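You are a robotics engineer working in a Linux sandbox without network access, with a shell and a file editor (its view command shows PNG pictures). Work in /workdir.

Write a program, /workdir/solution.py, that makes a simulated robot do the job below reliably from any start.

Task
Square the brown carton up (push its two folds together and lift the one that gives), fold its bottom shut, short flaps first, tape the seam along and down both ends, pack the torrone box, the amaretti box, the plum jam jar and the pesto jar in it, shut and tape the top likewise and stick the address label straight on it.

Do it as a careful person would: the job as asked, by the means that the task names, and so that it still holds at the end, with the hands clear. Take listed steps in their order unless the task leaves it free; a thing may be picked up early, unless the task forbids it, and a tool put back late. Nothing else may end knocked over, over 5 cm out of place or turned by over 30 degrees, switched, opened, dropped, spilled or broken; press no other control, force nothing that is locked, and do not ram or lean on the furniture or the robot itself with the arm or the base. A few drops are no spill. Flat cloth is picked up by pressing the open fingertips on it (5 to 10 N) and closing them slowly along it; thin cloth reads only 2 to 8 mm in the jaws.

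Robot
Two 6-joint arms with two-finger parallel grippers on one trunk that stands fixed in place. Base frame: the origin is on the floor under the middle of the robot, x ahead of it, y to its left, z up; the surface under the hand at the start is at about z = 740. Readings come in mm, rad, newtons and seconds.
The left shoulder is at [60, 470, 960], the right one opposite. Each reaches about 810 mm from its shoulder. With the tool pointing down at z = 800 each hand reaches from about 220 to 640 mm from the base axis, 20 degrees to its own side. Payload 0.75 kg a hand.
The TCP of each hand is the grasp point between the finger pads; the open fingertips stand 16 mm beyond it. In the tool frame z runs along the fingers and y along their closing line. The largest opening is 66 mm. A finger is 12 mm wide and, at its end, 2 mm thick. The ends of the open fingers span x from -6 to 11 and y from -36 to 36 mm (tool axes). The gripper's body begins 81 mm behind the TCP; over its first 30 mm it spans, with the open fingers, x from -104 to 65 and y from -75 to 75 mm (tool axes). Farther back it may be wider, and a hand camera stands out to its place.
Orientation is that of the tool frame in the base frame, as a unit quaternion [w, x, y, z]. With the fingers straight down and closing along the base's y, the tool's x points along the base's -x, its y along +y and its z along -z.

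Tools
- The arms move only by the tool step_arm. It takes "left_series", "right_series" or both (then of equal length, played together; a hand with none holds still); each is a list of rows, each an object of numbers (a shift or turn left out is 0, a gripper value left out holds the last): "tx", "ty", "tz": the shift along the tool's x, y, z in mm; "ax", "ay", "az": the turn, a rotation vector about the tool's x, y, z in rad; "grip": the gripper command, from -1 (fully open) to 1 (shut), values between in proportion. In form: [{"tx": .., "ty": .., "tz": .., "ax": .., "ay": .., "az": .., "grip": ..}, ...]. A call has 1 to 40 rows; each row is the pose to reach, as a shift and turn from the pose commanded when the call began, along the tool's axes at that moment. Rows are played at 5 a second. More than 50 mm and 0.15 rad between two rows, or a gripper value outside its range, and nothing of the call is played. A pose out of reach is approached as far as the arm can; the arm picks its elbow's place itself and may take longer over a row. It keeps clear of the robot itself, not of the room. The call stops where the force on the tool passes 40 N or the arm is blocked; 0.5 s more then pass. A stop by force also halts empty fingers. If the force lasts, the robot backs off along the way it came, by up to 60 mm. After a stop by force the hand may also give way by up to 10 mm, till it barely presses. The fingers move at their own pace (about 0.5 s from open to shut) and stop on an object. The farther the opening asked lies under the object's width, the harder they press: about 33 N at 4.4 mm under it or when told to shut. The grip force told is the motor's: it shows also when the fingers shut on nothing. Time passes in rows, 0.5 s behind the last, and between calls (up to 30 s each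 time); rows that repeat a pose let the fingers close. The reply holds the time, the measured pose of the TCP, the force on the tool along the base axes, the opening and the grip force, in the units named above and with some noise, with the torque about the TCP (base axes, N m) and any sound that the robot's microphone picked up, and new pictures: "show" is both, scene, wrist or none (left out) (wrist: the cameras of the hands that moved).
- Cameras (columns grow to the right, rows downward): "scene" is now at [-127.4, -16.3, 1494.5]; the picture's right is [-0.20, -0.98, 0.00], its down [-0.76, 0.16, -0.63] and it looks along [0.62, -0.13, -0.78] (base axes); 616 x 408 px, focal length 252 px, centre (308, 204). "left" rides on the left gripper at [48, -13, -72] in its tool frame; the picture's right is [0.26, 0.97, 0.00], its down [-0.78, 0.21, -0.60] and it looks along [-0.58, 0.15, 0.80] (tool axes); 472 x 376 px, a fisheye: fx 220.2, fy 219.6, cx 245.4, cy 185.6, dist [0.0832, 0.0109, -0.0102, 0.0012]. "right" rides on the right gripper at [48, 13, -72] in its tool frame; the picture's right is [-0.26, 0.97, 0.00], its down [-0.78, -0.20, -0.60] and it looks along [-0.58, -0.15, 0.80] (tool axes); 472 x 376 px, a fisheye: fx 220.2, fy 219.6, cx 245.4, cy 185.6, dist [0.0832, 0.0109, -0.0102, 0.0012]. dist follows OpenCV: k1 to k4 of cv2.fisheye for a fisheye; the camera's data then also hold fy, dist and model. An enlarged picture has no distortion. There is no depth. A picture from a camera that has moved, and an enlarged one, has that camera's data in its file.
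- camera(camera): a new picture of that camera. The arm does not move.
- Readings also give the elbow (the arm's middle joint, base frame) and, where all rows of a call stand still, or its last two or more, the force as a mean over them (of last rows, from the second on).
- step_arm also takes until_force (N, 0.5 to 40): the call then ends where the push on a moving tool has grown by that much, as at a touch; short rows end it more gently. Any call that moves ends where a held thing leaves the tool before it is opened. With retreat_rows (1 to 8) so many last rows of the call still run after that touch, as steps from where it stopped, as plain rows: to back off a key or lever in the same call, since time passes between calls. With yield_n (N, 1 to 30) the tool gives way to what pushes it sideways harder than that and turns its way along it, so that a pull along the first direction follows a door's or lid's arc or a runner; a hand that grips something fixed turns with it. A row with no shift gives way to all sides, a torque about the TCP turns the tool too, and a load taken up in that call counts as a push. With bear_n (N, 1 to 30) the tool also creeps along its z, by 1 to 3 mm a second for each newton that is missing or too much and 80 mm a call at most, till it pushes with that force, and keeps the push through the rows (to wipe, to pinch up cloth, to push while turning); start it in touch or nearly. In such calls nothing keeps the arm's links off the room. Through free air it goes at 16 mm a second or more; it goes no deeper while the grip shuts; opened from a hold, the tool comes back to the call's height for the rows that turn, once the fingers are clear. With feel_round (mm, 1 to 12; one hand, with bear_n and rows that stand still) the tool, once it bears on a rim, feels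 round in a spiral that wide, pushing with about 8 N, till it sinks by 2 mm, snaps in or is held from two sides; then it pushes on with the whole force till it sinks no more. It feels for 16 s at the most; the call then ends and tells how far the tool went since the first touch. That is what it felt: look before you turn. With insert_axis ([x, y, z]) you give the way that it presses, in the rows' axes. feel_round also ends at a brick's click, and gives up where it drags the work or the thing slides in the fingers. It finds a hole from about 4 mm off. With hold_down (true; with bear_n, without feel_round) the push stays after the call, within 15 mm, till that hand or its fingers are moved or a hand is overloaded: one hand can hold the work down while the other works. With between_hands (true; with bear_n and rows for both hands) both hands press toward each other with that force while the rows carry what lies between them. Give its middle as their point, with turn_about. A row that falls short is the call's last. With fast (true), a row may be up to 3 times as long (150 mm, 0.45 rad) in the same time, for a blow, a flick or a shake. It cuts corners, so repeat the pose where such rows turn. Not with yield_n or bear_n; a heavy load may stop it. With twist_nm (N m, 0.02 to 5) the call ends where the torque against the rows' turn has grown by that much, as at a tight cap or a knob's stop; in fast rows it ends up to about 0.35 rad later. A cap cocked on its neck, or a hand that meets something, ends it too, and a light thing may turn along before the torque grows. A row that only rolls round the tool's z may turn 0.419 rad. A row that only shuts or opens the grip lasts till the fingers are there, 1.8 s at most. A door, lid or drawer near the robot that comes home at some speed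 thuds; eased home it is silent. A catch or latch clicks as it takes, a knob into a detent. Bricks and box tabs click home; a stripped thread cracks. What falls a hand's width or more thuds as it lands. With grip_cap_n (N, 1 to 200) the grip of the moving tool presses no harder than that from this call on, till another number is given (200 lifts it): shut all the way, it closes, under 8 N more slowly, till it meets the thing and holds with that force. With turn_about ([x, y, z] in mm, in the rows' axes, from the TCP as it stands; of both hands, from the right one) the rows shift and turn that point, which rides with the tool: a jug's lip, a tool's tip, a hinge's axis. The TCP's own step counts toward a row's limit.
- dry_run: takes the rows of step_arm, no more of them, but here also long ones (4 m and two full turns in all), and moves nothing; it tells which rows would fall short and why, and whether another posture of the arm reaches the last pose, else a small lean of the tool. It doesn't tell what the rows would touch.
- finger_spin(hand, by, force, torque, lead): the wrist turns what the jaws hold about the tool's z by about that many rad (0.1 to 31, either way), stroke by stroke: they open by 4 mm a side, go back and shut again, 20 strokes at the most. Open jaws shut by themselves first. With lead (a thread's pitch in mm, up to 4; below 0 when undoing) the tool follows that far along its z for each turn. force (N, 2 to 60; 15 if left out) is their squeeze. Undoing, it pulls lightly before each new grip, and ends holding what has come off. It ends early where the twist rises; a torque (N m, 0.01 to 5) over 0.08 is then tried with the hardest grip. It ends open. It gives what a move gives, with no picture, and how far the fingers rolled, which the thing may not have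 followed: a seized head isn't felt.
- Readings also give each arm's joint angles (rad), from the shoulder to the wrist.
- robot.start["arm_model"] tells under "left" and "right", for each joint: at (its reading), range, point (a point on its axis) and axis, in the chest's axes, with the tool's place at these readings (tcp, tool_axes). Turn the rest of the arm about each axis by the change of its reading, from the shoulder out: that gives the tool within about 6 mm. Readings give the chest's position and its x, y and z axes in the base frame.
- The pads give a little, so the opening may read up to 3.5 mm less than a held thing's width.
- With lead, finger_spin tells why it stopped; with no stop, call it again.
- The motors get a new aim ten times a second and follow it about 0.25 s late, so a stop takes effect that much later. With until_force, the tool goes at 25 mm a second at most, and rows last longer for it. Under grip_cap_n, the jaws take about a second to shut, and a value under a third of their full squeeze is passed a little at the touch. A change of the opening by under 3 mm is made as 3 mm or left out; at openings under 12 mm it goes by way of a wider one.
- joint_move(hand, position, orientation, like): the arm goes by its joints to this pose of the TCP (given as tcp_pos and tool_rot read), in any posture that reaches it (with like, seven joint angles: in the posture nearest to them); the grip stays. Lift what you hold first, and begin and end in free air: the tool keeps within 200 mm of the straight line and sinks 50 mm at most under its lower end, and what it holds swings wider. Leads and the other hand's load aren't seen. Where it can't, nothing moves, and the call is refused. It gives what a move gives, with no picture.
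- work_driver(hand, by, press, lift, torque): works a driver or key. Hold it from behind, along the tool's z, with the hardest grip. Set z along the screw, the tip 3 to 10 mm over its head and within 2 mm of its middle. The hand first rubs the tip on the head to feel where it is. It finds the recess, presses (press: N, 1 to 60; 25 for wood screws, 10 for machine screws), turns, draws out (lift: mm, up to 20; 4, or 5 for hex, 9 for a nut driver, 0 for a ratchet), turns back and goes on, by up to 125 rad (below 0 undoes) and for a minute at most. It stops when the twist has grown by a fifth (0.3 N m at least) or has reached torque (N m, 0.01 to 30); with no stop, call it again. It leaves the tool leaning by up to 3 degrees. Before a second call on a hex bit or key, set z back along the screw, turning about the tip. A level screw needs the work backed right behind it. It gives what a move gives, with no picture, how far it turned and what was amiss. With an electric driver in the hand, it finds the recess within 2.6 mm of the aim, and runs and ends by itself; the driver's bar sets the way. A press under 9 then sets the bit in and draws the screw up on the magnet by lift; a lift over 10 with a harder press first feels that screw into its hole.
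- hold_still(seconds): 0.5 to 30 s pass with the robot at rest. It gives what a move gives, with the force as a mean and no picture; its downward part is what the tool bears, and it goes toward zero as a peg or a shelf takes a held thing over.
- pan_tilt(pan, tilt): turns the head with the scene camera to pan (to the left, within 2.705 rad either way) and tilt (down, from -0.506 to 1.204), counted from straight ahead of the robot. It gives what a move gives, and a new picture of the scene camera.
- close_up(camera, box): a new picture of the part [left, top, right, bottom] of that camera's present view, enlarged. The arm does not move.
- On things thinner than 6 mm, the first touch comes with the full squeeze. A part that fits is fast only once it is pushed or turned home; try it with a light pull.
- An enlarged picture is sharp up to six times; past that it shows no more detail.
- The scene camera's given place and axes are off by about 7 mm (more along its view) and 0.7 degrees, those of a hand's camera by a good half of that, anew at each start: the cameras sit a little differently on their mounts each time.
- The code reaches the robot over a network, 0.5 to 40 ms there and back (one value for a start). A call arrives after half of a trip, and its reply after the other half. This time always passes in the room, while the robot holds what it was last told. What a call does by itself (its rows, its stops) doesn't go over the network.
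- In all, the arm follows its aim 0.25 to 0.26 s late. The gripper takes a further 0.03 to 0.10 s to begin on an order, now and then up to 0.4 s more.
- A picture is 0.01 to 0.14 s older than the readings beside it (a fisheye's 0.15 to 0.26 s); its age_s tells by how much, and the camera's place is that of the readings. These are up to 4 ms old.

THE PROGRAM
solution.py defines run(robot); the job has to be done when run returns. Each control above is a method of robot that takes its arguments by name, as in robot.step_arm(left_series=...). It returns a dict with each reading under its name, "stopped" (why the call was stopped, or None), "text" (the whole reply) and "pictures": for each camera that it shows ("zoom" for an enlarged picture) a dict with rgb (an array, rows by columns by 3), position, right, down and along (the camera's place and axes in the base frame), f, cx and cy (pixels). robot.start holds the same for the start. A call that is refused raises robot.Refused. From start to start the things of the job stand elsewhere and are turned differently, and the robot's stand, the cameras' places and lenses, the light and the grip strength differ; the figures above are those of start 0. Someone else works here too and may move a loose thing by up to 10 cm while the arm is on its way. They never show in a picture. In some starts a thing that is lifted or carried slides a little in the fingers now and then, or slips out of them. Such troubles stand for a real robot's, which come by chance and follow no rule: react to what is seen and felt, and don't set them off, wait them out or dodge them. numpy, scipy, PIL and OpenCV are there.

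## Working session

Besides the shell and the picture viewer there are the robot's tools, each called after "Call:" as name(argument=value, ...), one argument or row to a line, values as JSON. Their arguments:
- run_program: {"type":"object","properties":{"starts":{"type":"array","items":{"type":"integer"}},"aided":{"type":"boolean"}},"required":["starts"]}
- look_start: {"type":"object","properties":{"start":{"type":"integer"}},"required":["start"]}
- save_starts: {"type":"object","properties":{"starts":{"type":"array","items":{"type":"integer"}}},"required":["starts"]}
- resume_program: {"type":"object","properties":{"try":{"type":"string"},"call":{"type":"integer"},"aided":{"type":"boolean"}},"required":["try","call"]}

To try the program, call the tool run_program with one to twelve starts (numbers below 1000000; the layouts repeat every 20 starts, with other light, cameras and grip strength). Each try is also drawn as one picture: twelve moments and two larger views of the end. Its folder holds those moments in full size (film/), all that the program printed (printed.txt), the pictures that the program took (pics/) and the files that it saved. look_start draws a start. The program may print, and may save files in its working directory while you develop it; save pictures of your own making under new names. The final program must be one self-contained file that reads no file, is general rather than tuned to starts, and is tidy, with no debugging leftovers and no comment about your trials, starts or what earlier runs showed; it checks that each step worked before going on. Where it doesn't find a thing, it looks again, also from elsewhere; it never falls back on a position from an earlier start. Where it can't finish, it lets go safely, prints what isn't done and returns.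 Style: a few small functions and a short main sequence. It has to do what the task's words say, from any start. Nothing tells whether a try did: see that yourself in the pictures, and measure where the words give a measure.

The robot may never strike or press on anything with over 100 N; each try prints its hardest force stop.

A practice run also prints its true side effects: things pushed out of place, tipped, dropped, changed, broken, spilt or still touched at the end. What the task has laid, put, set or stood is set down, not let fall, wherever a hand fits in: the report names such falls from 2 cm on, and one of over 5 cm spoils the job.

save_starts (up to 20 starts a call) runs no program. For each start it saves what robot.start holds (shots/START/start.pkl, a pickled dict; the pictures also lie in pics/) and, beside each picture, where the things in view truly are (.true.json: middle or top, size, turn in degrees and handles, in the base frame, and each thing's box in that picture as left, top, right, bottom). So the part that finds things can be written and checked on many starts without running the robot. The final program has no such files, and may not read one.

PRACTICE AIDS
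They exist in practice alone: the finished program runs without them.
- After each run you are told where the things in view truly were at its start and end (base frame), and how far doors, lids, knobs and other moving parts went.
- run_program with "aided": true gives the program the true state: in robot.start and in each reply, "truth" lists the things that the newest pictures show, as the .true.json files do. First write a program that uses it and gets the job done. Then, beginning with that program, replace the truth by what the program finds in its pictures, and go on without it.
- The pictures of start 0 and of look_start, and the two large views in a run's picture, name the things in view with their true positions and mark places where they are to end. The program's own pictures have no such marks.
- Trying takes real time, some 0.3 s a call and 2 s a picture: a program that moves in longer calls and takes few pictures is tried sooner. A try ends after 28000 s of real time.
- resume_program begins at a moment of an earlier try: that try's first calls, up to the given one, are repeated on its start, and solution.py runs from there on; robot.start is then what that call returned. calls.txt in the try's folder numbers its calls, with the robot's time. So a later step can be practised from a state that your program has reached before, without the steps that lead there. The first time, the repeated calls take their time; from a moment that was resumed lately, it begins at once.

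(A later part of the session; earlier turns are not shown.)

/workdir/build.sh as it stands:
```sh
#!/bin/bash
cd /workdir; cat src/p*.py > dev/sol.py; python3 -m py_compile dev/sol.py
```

```bash
cd /workdir && ./build.sh; wc -l dev/sol.py; awk 'length>120' dev/sol.py; cat src/p9.py
```

```text
2121 dev/sol.py
    """Tries the shape in each trial state at all these places, and returns the state in which its outline suits best."""
        first, last = hand_at(carton, side, begin, off + way * 14), hand_at(carton, side, rest - way * 25, off + way * 10)
# ------------------------------------------------------------------------------------------------ tape and label

UPRIGHT_GUN = axes((0, 0, -1), (0, -1, 0), (-1, 0, 0))
DROOP, HANG = 44, 68


def lid_of(carton):
    """The middle of the shut carton's upper face."""
    return carton.middle(carton.x) @ at(z=LONG_WALL + CARD / 2)


def gun_in_hand(droop):
    return inv(rx(180)) @ ry(droop) @ inv(HANDLE)


def rolled(lid, y, z, lean):
    """The gun with its roller at this point over the seam, and its handle leaning ahead."""
    return lid @ at(0, y, z) @ rx(-lean) @ UPRIGHT_GUN


def tape_stroke(lid):
    """The gun's poses, leg by leg. The roller hops over the carton's edges, on which it would catch."""
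    end = LENGTH / 2 + CARD
    legs = {'come': [(-end - 70, 30, -55), (-end - 35, -46, -62)],
            'up': [(-end + 3, -48, -62), (-end + 3, -28, -70), (-end + 3, -4, -70)],
            'onto': [(-end - 16, -2, -68), (-end - 12, 22, -45), (-end + 11, 26, -3)],
            'half': [(-end + 11, 3, -3), (-15, 3, 0)],
            'along': [(-15, 3, 0), (end - 13, 3, 5)],
            'over': [(end - 6, 24, 25), (end + 18, 20, 50), (end + 22, -6, 66)],
            'down': [(end - 3, -6, 66), (end - 3, -52, 66)],
            'cut': [(end + 2, -52, 40)],
            'leave': [(end + 45, -45, 40), (end + 45, 50, 30)],
            'back': [(end - 30, 60, 10), (-end - 70, 60, -20)]}
    return {name: [rolled(lid, *point) for point in leg] for name, leg in legs.items()}


def holding_flaps(lid, z):
    return lid @ at(0, 80, z) @ rx(-38) @ rz(-90) @ DOWN


def holding_side(lid, z):
    return lid @ at(60, 65, z) @ ry(38) @ rx(-34) @ DOWN


def gun_rise(gun, first, last):
    """The way of the hand while the gun tips over its nose: upright till the gun droops enough, then tipping too."""
    nose, grip = at(10, 0, -29), inv(gun.in_hand)
    point, droop = at(*grip[:3, 3]), np.degrees(np.arcsin(gun.in_hand[2, 0]))
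    return [gun.frame(gun.x) @ at(-4 * max(0, angle - droop)) @ nose @ ry(angle) @ inv(nose)
            @ point @ ry(max(0, droop - angle)) @ inv(point) @ grip for angle in span(first, last, 8)]


def gun_swing(gun, yaw):
    """The way of the hand that turns the hanging gun round, from its yaw on the table to that at the carton."""
    grip = inv(gun.in_hand)
    return [at(z=25) @ gun_rise(gun, HANG, HANG)[0]] + [
        at(400, -560, TABLE + 225) @ rz(gun.x[2] + share * (yaw + 180 - gun.x[2])) @ ry(HANG + 12 * share)
        @ at(*-grip[:3, 3]) @ grip for share in span(0.2, 1, 0.2)]


def load_gun(rig, in_hand):
    rig.gun.in_hand, rig.right.mass = in_hand, rig.gun.mass
    rig.right.load = surface_points(Gun.red_parts(in_hand) + Gun.dull_parts(in_hand), 55)


def gun_pickup(rig, x):
    """The way of the hand that takes the gun up from this place and turns it round."""
    gun = Gun()
    gun.x, gun.in_hand = x, gun_in_hand(DROOP)
    rise = gun_rise(gun, 0, HANG)
    return [HOVER @ rise[0], *rise, *gun_swing(gun, yaw_of(rig.taping_place))]


def take_gun(rig, onward):
    """Tips the gun up in a loose grip, then grips hard and lifts it hanging, so that its weight cannot turn it."""
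    arm, gun = rig.right, rig.gun
    rig.find(gun)
    if gun.fallen or rig.room({arm: gun_pickup(rig, gun.x)}, gun) < 0:
        set_aside(rig, gun, corners(rig.carton.solid(rig.carton.x)))
    gun.in_hand = gun_in_hand(DROOP)
    take(rig, arm, gun, gun_pickup(rig, gun.x) + onward()[arm])
    rig.grip([arm], 0, 9)
    rig.play({arm: gun_rise(gun, 8, DROOP)}, speed=60, touch=True)
    rig.grip([arm], 0)
    rig.play({arm: gun_rise(gun, DROOP, HANG)}, speed=60, turn=20, touch=True)
    load_gun(rig, gun.in_hand)
    rig.play({arm: gun_swing(gun, rig.carton.x[2]) + onward()[arm][:1]}, speed=110, turn=30)


def measure_gun(rig):
    """Finds how the gun sits in the hand."""
    arm, gun = rig.right, rig.gun

    def nudged(in_hand, x):
        return in_hand @ HANDLE @ at(*x[:3]) @ turned(*x[3:]) @ inv(HANDLE)

    def fitted(in_hand):
        for _ in range(2):
            hidden_by = arm.parts()[:-3] + Gun.dull_parts(arm.pose @ in_hand)
            x, share = fit(lambda x: Gun.red_parts(arm.pose @ nudged(in_hand, x)), np.zeros(6), vec(4, 1, 4, 1, 5, 2),
                           pictures, gun.style, hidden_by, (10, 6, 3, 2))
            in_hand = nudged(in_hand, x)
        return share, in_hand

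    check(arm.holds, 'the tape gun slipped out')
    pictures = [rig.hand_view(arm), rig.zoom(corners(Gun.red_parts(arm.pose @ gun.in_hand)), 40)]
    share, in_hand = max(map(fitted, [gun.in_hand, *map(gun_in_hand, span(26, 62, 9))]), key=lambda option: option[0])
    check(share > 0.45, 'the tape gun is not as it should be in the hand')
    load_gun(rig, in_hand)


def clear_gun(rig):
    """Takes the gun from anywhere at the carton up and back to its right end."""
    arm, in_hand, lid = rig.right, rig.gun.in_hand, lid_of(rig.carton)
    drawn = arm.pose @ in_hand @ at(-35)
    y = apply(inv(lid) @ drawn, (0, 0, 0))[1]
    way = [drawn, rolled(lid, np.clip(y, -190, 165), 50, np.clip(y / 5, -30, 30)), *tape_stroke(lid)['back'][-1:]]
    rig.play({arm: [pose @ inv(in_hand) for pose in way]}, speed=90)


def lay_gun_down(rig):
    arm, gun = rig.right, rig.gun
    rig.play({arm: gun_swing(gun, rig.carton.x[2])[::-1]}, speed=110, turn=30)
    rig.play({arm: gun_rise(gun, HANG, 0) + [at(z=-2) @ gun_rise(gun, 0, 0)[0]]}, speed=50, turn=20, touch=True)
    release(rig, arm, gun.opening)
    rig.play({arm: [HOVER @ arm.aim]}, speed=110)
    rig.rest(arm)


def tape_contrast(rig, picture, lid):
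    """How much the middle differs in colour from the sides, down both ends and along the lid; 0 where it is hidden."""
    ends = [lid @ rz(turn) @ at(y=LENGTH / 2 + CARD) @ rx(-90) for turn in (0, 180)]
    stations = [end @ at(y=depth) for end in ends for depth in (16, 38)] + [lid @ at(y=y) for y in span(-100, 100, 25)]
    patch = grid((-15, -11, -7, 7, 11, 15, -50, -43, -36, 36, 43, 50), span(-6, 6, 3), [1])
    points = np.concatenate([apply(station, patch) for station in stations])
    colours = np.log(picture.colours(points[None])[0] + 6)
    colours[first_hit(picture.eye, points, rig.left.parts() + rig.right.parts()) < 1] = np.nan
    middle, sides = colours.reshape(len(stations), 2, -1, 3).mean(2).swapaxes(0, 1)
    facing = [apply(inv(station), picture.eye)[2] > 20 for station in stations]
    return np.nan_to_num(np.abs(middle - sides).max(1)) * facing


def check_tape(rig):
    """Looks from the head and from the right hand whether the seam is shut, and taped along and down both ends."""
    carton, arm = rig.carton, rig.right
    rig.find(carton)
    lid, picture = lid_of(carton), rig.zoom(corners(carton.solid(carton.x)), 30)
    brightness = picture.colours(apply(lid, grid(span(-70, 70, 2), span(-80, 80, 10), [0]))[None]).sum(-1)
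    check(np.mean(brightness < 0.4 * np.median(brightness)) < 0.025, 'the flaps have sprung open')
    contrast = tape_contrast(rig, picture, lid)
    rig.travel({arm: [lid @ at(-30, -205, 60) @ rz(-20) @ rx(54) @ SIDEWAYS]})
    contrast = np.maximum(contrast, tape_contrast(rig, rig.hand_view(arm), lid))
    rig.rest(arm)
    check(np.sum(contrast < 0.035) < carton.strips, 'a stretch of the tape is missing')


def tape_seam(rig):
    """Runs the gun up the right end, along the seam and down the left end, while the left hand holds the carton."""
    carton, left, right = rig.carton, rig.left, rig.right

    def stroke(*legs):
        poses = tape_stroke(lid_of(carton))
        return {right: [pose @ inv(rig.gun.in_hand) for leg in legs or poses for pose in poses[leg]]}

    def roll(inward, lag, *legs):
        """Presses on till the roller lags so far behind its aim, wherever the card turns out to be, and rolls."""
        way, inward = stroke(*legs)[right], lid[:3, :3] @ inward
        rig.play({right: way[:1]}, speed=30, turn=20, touch=True)
        missing = lag - inward @ ((right.aim - right.pose) @ rig.gun.in_hand)[:3, 3]
        deeper = at(*inward * np.clip(missing, 0, 10))
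        rig.play({right: [deeper @ way[0]]}, speed=30, touch=True)
        rig.play({right: [deeper @ pose for pose in way[1:]]}, speed=30, turn=20, touch=True)

    carton.loose = [NEAR, FAR]
    shift_carton(rig, rig.taping_place)
    take_gun(rig, stroke)
    measure_gun(rig)
    rig.grip([left], 66)
    rig.travel({left: [holding_flaps(lid_of(carton), z) for z in (95, -16)]})
    check(rig.find(carton) < 15, 'the carton was moved')
    rig.reach({left: [holding_flaps(lid_of(carton), 70)]})
    rig.play({left: [holding_flaps(lid_of(carton), -16)]}, speed=50, touch=True)
    carton.x[4:] = 90
    rig.find(carton)
    check(min(carton.x[4:]) > 82, 'the flaps are not shut')
    lid = lid_of(carton)
    rig.reach(stroke('come'))
    roll((0, 1, 0), 17, 'up')
    rig.reach(stroke('onto'), speed=50, turn=25)
    measure_gun(rig)
    roll((0, 0, -1), 14, 'half')
    rig.play({left: [holding_flaps(lid, 35)]})
    rig.grip([left], 0)
    rig.reach({left: [holding_side(lid, 25)]})
    rig.play({left: [holding_side(lid, -36)]}, speed=50, touch=True)
    roll((0, 0, -1), 14, 'along')
    rig.reach(stroke('over'), speed=50, turn=25)
    measure_gun(rig)
    rig.play({left: [lid @ at(y=12) @ inv(lid) @ left.aim]}, speed=50, touch=True)
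    roll((0, -1, 0), 17, 'down', 'cut')
    rig.play(stroke('leave'), speed=90)
    rig.play({left: [holding_side(lid, 25), at(40, 120, 90) @ holding_side(lid, 25)]})
    rig.rest(left)
    rig.play(stroke('back'), speed=110)
    measure_gun(rig)
    lay_gun_down(rig)
    carton.strips += 1
    check_tape(rig)


def pinching(pose, pitch):
    """A hand that points along the pose's x axis, this much downward, with one finger above the other."""
    return pose @ ry(pitch) @ axes((0, -1, 0), (0, 0, -1), (1, 0, 0))


def take_label(rig):
    arm, label = rig.left, rig.label

    def way(*points):
        return [pinching(label.pose @ at(x - 41, 0, LABEL_HEIGHT + z), 12) for x, z in points]

    rig.find(label)
    rig.grip([arm], 24)
    rig.travel({arm: way((-32, 110), (-30, 0), (0, 0), (0, 25), (-30, 160))})
    check(rig.find(label) < 15, 'the label was moved')
    rig.reach({arm: way((-30, 0))})
    rig.reach({arm: way((0, 0))}, speed=50)
    rig.grip([arm], 0)
    arm.held, arm.way = label, way((0, 0), (0, 25), (-30, 160))
    rig.play({arm: arm.way[1:]}, speed=60)


def on_feeder(rig):
    points = surface_points(rig.label.visible(rig.label.x), 6)
    return is_white(rig.zoom(points, 40).colours(points[None])).mean() > 0.3


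def stick_label(rig):
    """Lays the label on a long flap from its free end on, and presses it down."""
    carton, left, right = rig.carton, rig.left, rig.right

    def laying(*points):
        return [pinching(lid_of(carton) @ at(42, y, z) @ rz(-90), pitch) for y, z, pitch in points]

    def pressing(y, z):
        return lid_of(carton) @ at(42, y, z) @ rx(15) @ SIDEWAYS

    shift_carton(rig, rig.taping_place, 30)
    take_label(rig)
    rig.grip([right], 36)
    rig.travel({left: laying((25, 110, 20), (41, 5, 28), (120, 80, 28)),
                right: [pressing(-150, 110), pressing(-45, -6), pressing(45, -6)]})
    check(not on_feeder(rig), 'the label stayed on its feeder')
    rig.find(carton)
    rig.reach({left: laying((25, 75, 20))})
    rig.reach({left: laying((30, 45, 24))}, speed=30)
    rig.reach({left: laying((41, 6, 28))}, speed=30)
    rig.reach({right: [pressing(-40, 20)]})
    rig.play({right: [pressing(-40, -7)]}, speed=40, touch=True)
    release(rig, left, rig.label.opening)
    rig.play({left: laying((41, 9, 28), (85, 12, 28))}, speed=30)
    rig.play({left: laying((160, 80, 28))})
    for y in (-18, 4, 26, 48):
        rig.play({right: [at(z=17) @ right.aim, pressing(y, 10), pressing(y, -7)]}, speed=50, touch=True)
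    rig.play({right: [pressing(48, 40), pressing(-100, 120)]})
    rig.rest()


def check_label(rig):
    def label(x):
        return [block(lid_of(rig.carton) @ at(*x[:2]) @ rz(x[2]), (-38, 38), (-57, 57), (0, 0.2))]

    rig.find(rig.carton)
    x = vec(42, 0, 0)
    x, share = fit(label, x, Thing.spread, [rig.zoom(corners(label(x)), 50)], Style(is_white, is_card), [])
    check(share > 0.3 and abs(x[2]) < 6, 'the label does not lie straight on the carton')


def put_gun_back(rig):
    gun, home = rig.gun, rig.gun_home
    if gaps(surface_points(gun.solid(home)), rig.carton.solid(rig.carton.x)).min() < 40:
        shift_carton(rig, rig.packing_place)
    rig.find(gun)
    if not near_enough(gun.pose, gun.pose_of(home), 20, 10):
        move_to(rig, rig.right, gun, (home + (0, 0, turn, 0) for turn in (0, 8, -8)))
    check(near_enough(gun.pose, gun.pose_of(home), 25, 15), 'the tape gun is not back in its place')
    rig.rest()


# ---------------------------------------------------------------------------------------------------------- the job

def empty_hand(rig, arm):
    if arm.holds and arm.held is rig.gun and arm.mass:
        clear_gun(rig)
        lay_gun_down(rig)
    elif arm.holds:
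        if arm.held is rig.label:
            rig.travel({arm: arm.way[::-1]})
        put_back(rig, arm)
    else:
        if arm.held:
            arm.held.dropped = True
        release(rig, arm, min(66, arm.width + 8))


def back_off(rig):
    """Sets down what the hands still hold, and takes them clear of the work."""
    for arm in rig.arms:
        with suppress(Trouble):
            empty_hand(rig, arm)
            ways = ([at(z=height) @ arm.pose @ at(z=-back) for height in (0, up)]
                    for up, back in ((90, 40), (40, 40), (0, 30), (30, 0)))
            rig.play({arm: next((way for way in ways if arm.follow(way, arm.q) is not None), [arm.pose])}, speed=90)
    for arm in rig.arms:
        with suppress(Trouble):
            if not arm.held:
                rig.rest(arm)


def insist(rig, step, *arguments, tries=5):
    """Does the step; after a trouble backs off and tries again."""
    for left in reversed(range(tries)):
        try:
            check(not any(arm.held for arm in rig.arms), 'a hand cannot set down what it holds')
            return step(rig, *arguments)
        except Trouble:
            back_off(rig)
            if not left:
                raise


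def job(rig):
    """The steps in their order. In the carton the low boxes go to the ends, where the short flaps dip in."""
    torrone, amaretti, plum, pesto = rig.goods
    return [('calibrate the arms and cameras', survey),
            ('find the things', find_things),
            ('make room to work', make_room),
            ('slide the flat carton clear', slide_flat),
            ('square the carton up', square_up),
            ('stand it on its head', stand_on_head),
            ('fold the short bottom flaps', fold_short_flaps),
            ('fold the long bottom flaps', fold_long_flaps),
            ('tape the bottom', tape_seam),
            ('turn the carton upright', turn_upright),
            ('spread the long top flaps', spread_long_flaps),
            ('spread the short top flaps', spread_short_flaps),
            ('pack the torrone box', pack, torrone, at(0, -46, 7)),
            ('push it to the right end', push_to_end, rig.right, torrone),
            ('pack the amaretti box', pack, amaretti, at(0, 46, 7)),
            ('push it to the left end', push_to_end, rig.left, amaretti),
            ('pack the plum jam jar', pack, plum, at(38, -3, 3.5)),
            ('pack the pesto jar', pack, pesto, at(-38, -3, 3.5)),
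            ('fold the short top flaps', fold_short_flaps),
            ('fold the long top flaps', fold_long_flaps),
            ('tape the top', tape_seam),
            ('stick the label on', stick_label),
            ('see that it lies straight', check_label),
            ('put the tape gun back', put_gun_back)]


def run(robot):
    rig = Rig(robot)
    steps = job(rig)
    for done, (_, step, *arguments) in enumerate(steps):
        try:
            insist(rig, step, *arguments)
        except Trouble as trouble:
            print(f'Stopped, as {trouble}. Not done: ' + '; '.join(name for name, *_ in steps[done:]) + '.')
            return
    print('The carton is packed, taped and labelled.')
```

```bash
cd /workdir && cp dev/sol.py state/sol_090.py; grep -n "" runs/090_start1/say.txt | sed -n '/== 20/,$p' | cut -c1-190 | head -60; ls runs/090_start1 | head -20; ls runs/090_start1/pics | tail -40
```

```text
27:== 20 call 802 t 1117 real 1349
28:   808 head label MISS 0.04 [595 225 4]  
29:   810 head label MISS 0.04 [520 275 48]  
30:   811 head label 0.53 [721 31 4] err[101 -157 -12] 
31:   RETRY 811 'the label was moved') stick_label:2000 take_label:1976
32:   820 head label 0.53 [721 31 4] err[101 -157 -12] 
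33:   RETRY 821 'the left arm cannot reach its work') stick_label:2000 take_label:1975 travel:997
34:   829 head label 0.53 [721 31 4] err[101 -157 -12] 
35:   RETRY 830 'the left arm cannot reach its work') stick_label:2000 take_label:1975 travel:997
36:   838 head label 0.53 [721 31 4] err[101 -157 -12] 
37:   RETRY 839 'the left arm cannot reach its work') stick_label:2000 take_label:1975 travel:997
38:   847 head label 0.53 [721 31 4] err[101 -157 -12] 
39:   RETRY 848 'the left arm cannot reach its work') stick_label:2000 take_label:1975 travel:997
40:FAIL 21 Trouble('the left arm cannot reach its work') call 854 @insist:2076 stick_label:2000 take_label:1975 travel:997 check:26
calls.txt
ck_0.pkl
ck_1.pkl
ck_10.pkl
ck_11.pkl
ck_12.pkl
ck_13.pkl
ck_14.pkl
ck_15.pkl
ck_16.pkl
ck_17.pkl
ck_18.pkl
ck_19.pkl
ck_2.pkl
ck_20.pkl
ck_3.pkl
ck_4.pkl
ck_5.pkl
ck_6.pkl
ck_7.pkl
845_zoom.json
845_zoom.png
852_zoom.json
852_zoom.png
853_zoom.json
853_zoom.png
856_right.json
856_right.png
858_zoom.json
858_zoom.png
860_zoom.json
860_zoom.png
861_zoom.json
861_zoom.png
865_zoom.json
865_zoom.png
866_scene.json
866_scene.png
867_zoom.json
867_zoom.png
868_zoom.json
868_zoom.png
876_zoom.json
876_zoom.png
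877_zoom.json
877_zoom.png
885_zoom.json
885_zoom.png
886_zoom.json
886_zoom.png
894_zoom.json
894_zoom.png
895_zoom.json
895_zoom.png
903_zoom.json
903_zoom.png
904_zoom.json
904_zoom.png
912_scene.json
912_scene.png
```

```bash
cd /workdir && cat src/p5.py
```

```text
# ------------------------------------------------------------------------------------------------------ the robot

REST = vec(0, -0.1, 1.75, 0, 1.45, 0)
HEAD = -0.1, 0.9


class Rig:
    """The robot with what it knows: moves its arms and finds things."""

    def __init__(self, robot):
        self.robot = robot
        self.arms = self.left, self.right = Arm('left', robot.start), Arm('right', robot.start)
        self.head_errors, self.head_view, self.balance = np.zeros(6), None, {}
        self.edges = 0, -np.inf, np.inf
        self.carton, self.gun, self.label, self.leaflet = Carton(), Gun(), Label(), Leaflet()
        self.goods = [Box('torrone box', is_blue, (130, 45, 30)), Box('amaretti box', is_orange, (110, 55, 36)),
                      Jar('plum jam jar', tint=-1), Jar('pesto jar', tint=1)]

    def call(self, control, **arguments):
        reply = getattr(self.robot, control)(**arguments)
        for arm in self.arms:
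            arm.read(reply)
        return reply

    def wait(self, seconds):
        self.call('hold_still', seconds=seconds)

    def grip(self, arms, width, force=200):
        rows = [{'grip': 1 - width / 33}]
        self.call('step_arm', grip_cap_n=force, **{arm.name + '_series': rows for arm in arms})

    def play(self, paths, speed=180, turn=35, touch=False):
        """Moves the hands together in straight lines through their poses; with touch they may end up pressing."""
        steps = subdivide([[arm.pose if arm.aim is None else arm.aim, *path] for arm, path in paths.items()],
                          speed / 5, turn / 5)
        plans = [arm.plan(poses) for arm, poses in zip(paths, steps)]
        tcps = [plan.tcps[:1] + rows for plan, rows in zip(plans, subdivide([plan.tcps for plan in plans], 48, 8))]
        for first in range(0, len(tcps[0]) - 1, 40):
            rows = [rows_from(poses[first], poses[first + 1:first + 41]) for poses in tcps]
            stopped = self.call('step_arm', **{f'{arm.name}_series': own for arm, own in zip(paths, rows)})['stopped']
            if stopped:
                self.recover(stopped, paths)
                done = (first + int(re.search(r'\d+', stopped)[0])) * len(steps[0]) // len(tcps[0])
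                return self.play({arm: poses[done:] for arm, poses in zip(paths, steps)}, speed, turn, touch)
        for arm, plan in zip(paths, plans):
            arm.aim, arm.command, arm.heading = plan[1:]
            if not touch:
                arm.note_free()

    def recover(self, stopped, moving):
        """A stop resets both commands. Work can go on only if it took a mere touch for a hold that was lost."""
        pressing = {arm: [arm.aim] for arm in self.arms if arm not in moving and arm.aim is not None}
        for arm in self.arms:
            arm.command = arm.q + arm.lead(arm.q, 0)
            arm.note_free()
        check('held thing' in stopped and not any(arm.held for arm in self.arms if arm.name + ' hand' in stopped),
              f'a move was stopped ({stopped})')
        if pressing:
            self.play(pressing, speed=40, touch=True)

    def reach(self, paths, **pace):
        """As play, but goes on till the hands have really arrived."""
        for limit in (13, 9, 8):
            self.play(paths, **pace)
            misses = {arm: distance(arm.pose, path[-1]) for arm, path in paths.items()}
            check(max(misses.values()) < limit, 'a hand is held up')
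            paths = {arm: path[-1:] for arm, path in paths.items() if misses[arm] > 1.2}
            if not paths:
                return

    def push(self, paths, **pace):
        """Follows the poses against a load, aiming beyond each by as much as the soft arms have given way."""
        for poses in zip(*paths.values()):
            self.play({arm: [arm.beyond(pose)] for arm, pose in zip(paths, poses)}, touch=True, **pace)

    def things(self):
        return [thing for thing in (self.carton, self.gun, self.label, self.leaflet, *self.goods)
                if thing.x is not None and thing not in (self.left.held, self.right.held)]

    def solids(self, *spared):
        return [part for thing in self.things() if thing not in spared for part in thing.solid(thing.x)]

    def obstacles(self, *spared):
        return [TABLE_TOP, TRUNK, *self.solids(*spared)]

    def other(self, arm):
        return self.right if arm is self.left else self.left

    def clearance(self, arm, track, parts):
        bodies = [arm.body(q) for q in track]
        points, thickness = (np.concatenate(values) for values in zip(*bodies))
        return (gaps(points, parts) - thickness).min()

    def room(self, paths, *spared, also=()):
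        """How near the arms come to things or to their joints' limits along these paths; -inf beyond their reach."""
        least, parts = np.inf, [TRUNK, *self.solids(*spared), *also]
        for arm, path in paths.items():
            track = arm.track(path)
            if track is None:
                return -np.inf
            least = min(least, self.clearance(arm, track, parts), self.clearance(arm, track, [TABLE_TOP]) + 20,
                        150 * arm.slack(track).min() - 12)
        return least

    def both(self, path_of):
        return {arm: path_of(arm.side) for arm in self.arms}

    def route(self, arm, goal):
        """A way through free air for the joints: straight, else by postures drawn back from its two ends."""
        parts, start = self.obstacles() + self.other(arm).parts(), arm.q
        needed = min(25, self.clearance(arm, [start, goal], parts) - 3)

        def free(a, b):
            track = np.linspace(a, b, 2 + int(norm(b - a) / 0.08))
            return arm.slack(track[1:]).min() > 0 and self.clearance(arm, track, parts) >= needed

        def exits(q):
            shifts = grid((0, -0.35, 0.35), (-0.15, -0.3, -0.55), (0, -0.45), [0], [0], [0])
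            return [q] + [via for via in (*q + shifts, np.r_[REST[:3], q[3:]]) if free(q, via)]

        def length(way):
            return sum(norm((b - a) * (1, 1, 1, 0.4, 0.4, 0.2)) for a, b in pairwise([start, *way, goal]))

        if free(start, goal):
            return [goal]
        for way in sorted(product(exits(start), exits(goal)), key=length):
            if free(*way):
                return [*way, goal]
        raise Trouble(f'the {arm.name} arm has no free way')

    def swing(self, arm, goal, limit=1.3):
        """Turns the joints evenly to the goal, in pieces so short that the robot takes no way of its own."""
        count = int(np.ceil(np.abs((goal - arm.q) * (1, 1, 1, 1, 1, 0.5)).max() / limit - 0.02))
        for q in np.linspace(arm.q, goal, count + 1)[1:]:
            command = q + arm.lead(q, np.sign(q - arm.q))
            tcp = arm.tcp(command)
            try:
                stopped = self.call('joint_move', hand=arm.name, position=tcp[:3, 3].tolist(),
                                    orientation=np.roll(Rotation.from_matrix(tcp[:3, :3]).as_quat(), 1).tolist(),
                                    like=np.insert(command, 2, 0).tolist())['stopped']
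            except self.robot.Refused as refusal:
                check(limit > 0.4, f'the robot refused a move ({refusal})')
                return self.swing(arm, goal, limit / 2)
            arm.command = command
            arm.note_free()
            check(not stopped, f'a move was stopped ({stopped})')

    def travel_to(self, arm, goal):
        for q in self.route(arm, goal):
            self.swing(arm, q)

    def travel(self, paths):
        """Takes each hand to its first pose, in a posture from which it can follow the others."""
        for arm, path in paths.items():
            track = arm.track(path)
            check(track is not None, f'the {arm.name} arm cannot reach its work')
            self.travel_to(arm, track[0])

    def rest(self, *arms):
        for arm in arms or self.arms:
            self.travel_to(arm, REST)

    def picture(self, camera, data, fix):
        """The first picture of each camera sets its white balance, by the table."""
        if camera not in self.balance:
            colours = Picture(data, fix).from_above(span(280, 600, 8), span(-600, 350, 8))
            table = np.median(colours[(warmth(colours) < -0.12) & (colours[..., 2] > 70)], 0)
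            self.balance[camera] = TABLE_COLOUR / table * table.mean() / TABLE_COLOUR.mean()
        return Picture(data, fix, self.balance[camera])

    def head_fix(self, errors):
        told = self.head_view.told
        return told @ at(*errors[:3]) @ turned(*errors[3:]) @ inv(told)

    def turn_head(self, pan, tilt):
        self.head_view = self.picture('scene', self.call('pan_tilt', pan=pan, tilt=tilt)['pictures']['scene'], at())

    def overview(self):
        return self.picture('scene', self.robot.camera(camera='scene')['pictures']['scene'],
                            self.head_fix(self.head_errors))

    def zoom(self, points, margin):
        """An enlarged picture from the head that takes in these points with a margin round them."""
        view = Picture(self.head_view.data, self.head_fix(self.head_errors))
        pixels, frame = view.pixels(points), vec(*view.data['rgb'].shape[1::-1])
        margin = margin * view.data['f'] / norm(points.mean(0) - view.eye)
        half = frame * np.clip(((np.ptp(pixels, axis=0) / 2 + margin) / frame).max(), 1 / 12, 0.5)
        middle = np.clip((pixels.min(0) + pixels.max(0)) / 2, half, frame - half)
        box = np.r_[middle - half, middle + half].round().astype(int).tolist()
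        return self.picture('scene', self.robot.close_up(camera='scene', box=box)['pictures']['zoom'],
                            self.head_fix(self.head_errors))

    def hand_view(self, arm):
        self.wait(0.5)
        data = self.robot.camera(camera=arm.name)['pictures'][arm.name]
        return self.picture(arm.name, data, arm.camera_fix(arm.q, arm.errors))

    def measure(self, thing, x, picture):
        """Fits the thing from x on in a picture, and takes the result over if the picture bears it out."""
        hidden_by = [TRUNK, *self.left.parts(), *self.right.parts(), *thing.screens(x)]
        if isinstance(thing, Box):
            hidden_by += in_front([part for other in self.things() if other is not thing
                                   for part in other.visible(other.x)], picture.eye)
        try:
            x, share = fit(thing.visible, x, thing.spread, [picture], thing.style, hidden_by)
            for _ in thing.loose:
                x = thing.with_flaps_read(x, picture, hidden_by)
                x, share = fit(thing.visible, x, thing.spread, [picture], thing.style, hidden_by)
        except Trouble:
            return False
        if share >= thing.enough:
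            thing.x, thing.loose, thing.dropped = x, (), False
        return share >= thing.enough

    def search(self, thing, picture, x, region, turns):
        """The likeliest state of the thing in a region, leaving out where other things are."""
        places = grid(*(span(*ends, thing.style.step * 1.25) for ends in region))
        free = gaps(np.c_[places, np.full(len(places), TABLE + 10)], self.solids(thing)) > 15
        places = places[free & (places[:, 1] > self.edges[1]) & (places[:, 1] < self.edges[2])]
        places = places[thing.likely(picture, places)] if len(places) else places
        if not len(places):
            return x
        return sweep(picture, thing.visible, thing.trials(x, turns), places, thing.rough_style, thing.merit)

    def look_near(self, thing, x, arm=None):
        """Looks for the thing close to x, from the head or from a hand."""
        picture = self.hand_view(arm) if arm else self.zoom(corners(thing.visible(x)), 50)
        x = self.search(thing, picture, x, x[:2, None] + (-thing.stray, thing.stray), x[2] + span(-12, 12, 4))
        return self.measure(thing, x, picture)

    def look_round(self, thing, arm=None):
        """Looks for the thing round where it last was, then wherever it may be."""
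        picture = self.hand_view(arm) if arm else self.overview()
        x = thing.first_guess() if thing.x is None else thing.x
        near = [] if thing.x is None else [(x[:2, None] + (-140, 140), x[2] + vec(*thing.turns))]
        return any(self.look_near(thing, self.search(thing, picture, x, region, turns), arm)
                   for region, turns in [*near, (thing.region, thing.turns)])

    def look_elsewhere(self, thing):
        """Looks round with the head turned toward the thing, and then from a hand, if that is idle."""
        x, y = np.mean(thing.region, 1) if thing.x is None else thing.x[:2]
        arm = self.left if y > -100 else self.right
        self.turn_head(np.arctan2(y, 550), 1.0)
        found = self.look_round(thing)
        self.turn_head(*HEAD)
        if not found and norm(arm.q - REST) < 0.2:
            self.travel_to(arm, viewpoints(self, arm, vec(x, y, TABLE), 1)[0])
            found = self.look_round(thing, arm)
            self.rest(arm)
        return found

    def find(self, thing):
        """Finds the thing, and returns how far it is from where it was."""
        before = thing.x
        check(before is not None and not thing.dropped and self.look_near(thing, before) or self.look_round(thing)
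              or self.look_elsewhere(thing), f'the {thing.name} is not to be seen')
        return np.inf if before is None else norm(thing.x[:2] - before[:2]) + abs(thing.x[2] - before[2])
```

```bash
cd /workdir && cat src/p4.py; sed -n '860,872p' runs/090_start1/calls.txt | cut -c1-160
```

```text
# -------------------------------------------------------------------------------------------------------- things

LENGTH, WIDTH, CARD, FLAP = 230.0, 160.0, 3.5, 81.5
LONG_WALL, SHORT_WALL = 55.6, 52.0
NEAR, RIGHT, FAR, LEFT = range(4)
HUB, HANDLE = at(-104.5, 59.5), at(-182, 33.5, -6)
LABEL_HEIGHT = 75.0


class Thing:
    """Something on the table. Its state x begins with its place and its yaw.

    solid gives the room that it takes up, visible the parts to look for, screens those that may hide them.
    """
    spread = vec(30, 30, 15)
    stray, enough = 30, 0.4
    x, loose, dropped = None, (), False

    def first_guess(self):
        return np.zeros(3)

    def pose_of(self, x):
        return spot(*x[:3])

    @property
    def pose(self):
        return self.pose_of(self.x)

    @property
    def fallen(self):
        return self.x is not None and any(self.x[3:] > 45)

    def put(self, pose):
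        self.x = np.r_[pose[:2, 3], yaw_of(pose), self.x[3:]]

    @property
    def rough_style(self):
        return self.style

    def trials(self, x, turns):
        return [[turn] for turn in turns]

    def visible(self, x):
        return self.solid(x)

    def screens(self, x):
        return []

    def likely(self, picture, places):
        return np.full(len(places), True)

    def merit(self, x, picture):
        return 0


class Box(Thing):
    style, spread = Style(off_table, is_table), vec(1, 1, 2)
    stray, enough = 65, 0.45
    turns = span(-90, 80, 10)
    region = (205, 700), (-220, 560)
    squeeze, opening, mass = 10, 66, 0.1
    grasp_height, grasp_turns = 17, (0, 180)

    def __init__(self, name, colour, size):
        self.name, self.colour, self.size = name, colour, vec(*size)

    def solid(self, x):
        length, width, height = self.size
        return [block(spot(*x[:3]), (-length / 2, length / 2), (-width / 2, width / 2), (0, height))]

    @property
    def rough_style(self):
        return Style(self.colour)

    @property
    def thickness(self):
        return self.size[1]

    def grasps(self, for_work):
        return [at(z=self.grasp_height) @ rz(turn) @ ry(lean) @ DOWN
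                for lean in ([0] if for_work else [0, 25, -25]) for turn in self.grasp_turns]

    def top_colours(self, picture, places, height):
        points = np.c_[places, np.full(len(places), TABLE + height)]
        return picture.colours(points[:, None] + grid((-12, 0, 12), (-12, 0, 12), [0]))

    def likely(self, picture, places):
        return self.colour(self.top_colours(picture, places, self.size[2])).mean(1) > 0.3


class Jar(Box):
    """x goes on with its tilt: 0 standing, 90 fallen over with its lid toward its yaw."""
    rough_style = Style(is_jar)
    squeeze, mass = 15, 0.15
    grasp_height, grasp_turns = 20, span(0, 330, 30)

    def __init__(self, name, tint):
        super().__init__(name, is_metal, (54, 54, 60))
        self.tint = tint

    def first_guess(self):
        return np.zeros(4)

    @property
    def spread(self):
        return vec(2, 2, 4 if self.fallen else 1e-3, 1e-3)

    def pose_of(self, x):
        return spot(*x[:3]) @ (at(z=26) @ ry(90) @ at(z=-30) if x[3] > 45 else at())

    def trials(self, x, turns):
        if self.dropped:
            return [(0, 0), *grid(span(0, 345, 15), [90])]
        return grid(turns, [90]) if self.fallen else [(0, 0)]

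    def solid(self, x):
        return [disc(self.pose_of(x), 27, (0, 60))]

    def visible(self, x):
        return [disc(self.pose_of(x), 23.5, (4, 60))]

    def grasps(self, for_work):
        if self.fallen and not for_work:
            return [at(z=22) @ ry(-lean) @ rz(turn) @ DOWN @ at(z=3) for lean in (45, 55, 35, 90) for turn in (0, 180)]
        return super().grasps(for_work)

    def likely(self, picture, places):
        if self.dropped or self.fallen:
            return is_jar(self.top_colours(picture, places, 30)).mean(1) > 0.3
        return super().likely(picture, places)

    def merit(self, x, picture):
        """Tells which way the jar lies: by its tint, the filling is greener or less green than the lid."""
        points = apply(self.pose_of(x), grid(span(-20, 20, 5), span(-20, 20, 5), span(5, 60, 5)))
        filling, lid = (first_hit(picture.eye, points, [disc(self.pose_of(x), 22, z)]) for z in ((4, 33), (47, 60)))
        green = np.nan_to_num(greenness(picture.colours(points[None])[0]))
        filling, lid = (green[part].sum() / (part.sum() + 10) for part in (filling < lid, lid < filling))
        return 2 * self.tint * (filling - lid) - 0.2 * (x[3] > 45)


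class Label(Thing):
    """The label on its feeder; its x axis runs along it, away from the end that stands over the feeder's edge."""
    name, style = 'label', Style(is_white)
    turns = span(-50, 50, 10)
    region = (400, 720), (-100, 350)
    opening, thickness = 10, 0

    def solid(self, x):
        """The feeder, and a wide berth round the sticky end."""
        return [block(spot(*x[:3]), (-33, 87), (-62, 62), (0, LABEL_HEIGHT)),
                block(spot(*x[:3]), (-69, -33), (-50, 50), (LABEL_HEIGHT - 12, LABEL_HEIGHT + 12))]

    def visible(self, x):
        return [block(spot(*x[:3]), (-57, 57), (-38, 38), (LABEL_HEIGHT, LABEL_HEIGHT + 0.2))]


class Leaflet(Thing):
    """The sheet that leans at the back of the table; its place is the middle of its foot."""
    name, style = 'leaflet', Style(is_lid, is_table, 10)
    turns = span(-15, 15, 5)
    region = (480, 840), (-480, 120)
    enough = 0.15

    def solid(self, x):
        return [block(spot(*x[:3]) @ ry(27), (0, 100), (-210, 210), (0, 297))]

    def visible(self, x):
        return [block(spot(*x[:3]) @ ry(27), (0, 2), (-210, 210), (0, 120))]


class Gun(Thing):
    """Its place is that of its hub; x goes on with its roll, which is 180 where it has fallen plate upward.

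    Its own frame lies in the roller, with x from the handle to the roller and z away from the plate.
    """
    name, style = 'tape gun', Style(is_red, None, 5, 20)
    spread = vec(30, 30, 15, 1e-3)
    turns = span(-50, 70, 6)
    region = (320, 700), (-820, -200)
    squeeze, opening, thickness, mass = 200, 45, 22, 0.3

    def first_guess(self):
        return np.zeros(4)

    def trials(self, x, turns):
        return grid(span(-180, 174, 6), (0, 180)) if self.dropped else grid(turns, [x[3]])

    def frame(self, x):
        return spot(*x[:3]) @ at(z=29) @ ry(-4 * (x[3] > 90)) @ rx(x[3]) @ inv(HUB)

    def grasps(self, for_work):
        return [at(z=29) @ inv(HUB) @ HANDLE @ turn for turn in (DOWN, rx(180))]

    def solid(self, x):
        return self.dull_parts(self.frame(x)) + self.red_parts(self.frame(x))

    def visible(self, x):
        return self.red_parts(self.frame(x), -1 if x[3] > 90 else 1)

    def screens(self, x):
        return self.dull_parts(self.frame(x))

    @staticmethod
    def red_parts(frame, side=1):
        return [disc(frame @ HUB, 37, side * vec(24, 24.5)), block(frame, (-295, -166), (23, 44), (-18, 18))]

    @staticmethod
    def dull_parts(frame):
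        return [disc(frame @ HUB, 54.5, (-25, 23.5)), disc(frame, 12, (-25, 25)),
                block(frame, (-70, 0), (-5, 45), (-29, -25)), block(frame, (-180, -70), (10, 76), (-29, -25))]


class Carton(Thing):
    """x goes on with the angle of its walls and those of its four upper flaps, counted inward from straight up.

    Lying, its place is the middle of the wall underneath; standing, it is its own middle, with y along the seam.
    loose names the flaps that have been bent since they were last seen, strips counts the runs of tape on top.
    """
    name = 'carton'
    turns = span(-48, 48, 6)
    region = (260, 560), (-380, 80)
    enough = 0.45
    stance, strips = 'flat', 0

    def first_guess(self):
        return vec(0, 0, 0, 2, 0, 0, 0, 0)

    @property
    def style(self):
        return Style(is_card, is_table, 8, 4) if self.stance in ('flat', 'lying') else Style(is_lit_card, None, 8, 4)

    @property
    def spread(self):
        walls, flaps = {'flat': (1e-3, 1e-3), 'lying': (5, 1e-3)}.get(self.stance, (0.7, 3))
        return vec(30, 30, 15, walls, *[flaps] * 4)

    def trials(self, x, turns):
        return grid(turns, span(6, 86, 10) if self.stance == 'lying' else [x[3]],
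                    *([x[4 + wall], *[-60, 0, 50] * (wall in self.loose)] for wall in range(4)))

    def with_flaps_read(self, x, picture, hidden_by):
        """x with each loose flap at the angle at which its free edges show best."""
        def score(wall, angle):
            others = self.solid(np.r_[x[:4 + wall], angle, x[5 + wall:]])
            edges = outline([others.pop(3 * wall + 1)], picture.eye, 6, hidden_by + others)
            edges = Edges(*(values[edges.local[:, 2] > 8 - FLAP / 2] for values in edges))
            strengths = colour_steps(picture, edges, 3, Style(is_lit_card, anything))[1] if len(edges.points) else []
            return np.minimum(strengths, 20).sum() / (len(strengths) + 10) + 2 * (abs(angle - x[4 + wall]) < 6)

        x = x.copy()
        for wall in self.loose:
            x[4 + wall] = max(span(-80, 92 if wall in (NEAR, FAR) else 120, 4), key=partial(score, wall))
        return x

    def middle(self, x):
        if self.stance in ('flat', 'lying'):
            return spot(*x[:3]) @ at(z=CARD) @ rx(-x[3]) @ at(y=-WIDTH / 2) @ rx(x[3]) @ ry(-90)
        return spot(*x[:3]) @ at(z=LONG_WALL + (FLAP if self.stance == 'inverted' else CARD / 2))

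    def walls(self, x):
        """For each wall its half length and height, and its frame: x along it, y inward, z up."""
        side = apply(rz(x[3]), (0, -WIDTH / 2, 0))
        corners = [vec(0, end * LENGTH / 2, 0) + way * side for end, way in ((1, -1), (-1, -1), (-1, 1), (1, 1))]
        return [(norm(b - a) / 2, height, self.middle(x) @ at(*(a + b) / 2) @ rz(np.degrees(
            np.arctan2(*(b - a)[1::-1]))) @ at(y=-CARD / 2))
            for (a, b), height in zip(pairwise(corners + corners[:1]), [LONG_WALL, SHORT_WALL] * 2)]

    def solid(self, x):
        parts, card = [], (-CARD / 2, CARD / 2)
        for (length, height, frame), angle in zip(self.walls(x), x[4:]):
            below = 90 if self.stance == 'upright' else 0
            parts += [block(frame, (-length - 1.5, length + 1.5), card, (-height, height))]
            parts += [block(hinge, (1.5 - length, length - 1.5), card, (0, FLAP)) for hinge in (
                frame @ at(z=height) @ rx(-angle), frame @ ry(180) @ at(z=height) @ rx(-below))]
        return parts
```

```bash
cd /workdir && python3 -c "
from PIL import Image
d='runs/090_start1/pics/'
fs=['858_zoom','860_zoom','861_zoom','865_zoom','866_scene','867_zoom','868_zoom']
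W=Image.new('RGB',(616*3,408*3))
for i,f in enumerate(fs):
    im=Image.open(d+f+'.png').convert('RGB').resize((616,408)); W.paste(im,(616*(i%3),408*(i//3)))
W.resize((1386,918)).save('v/a.png')"
```

```text
(no output)
```

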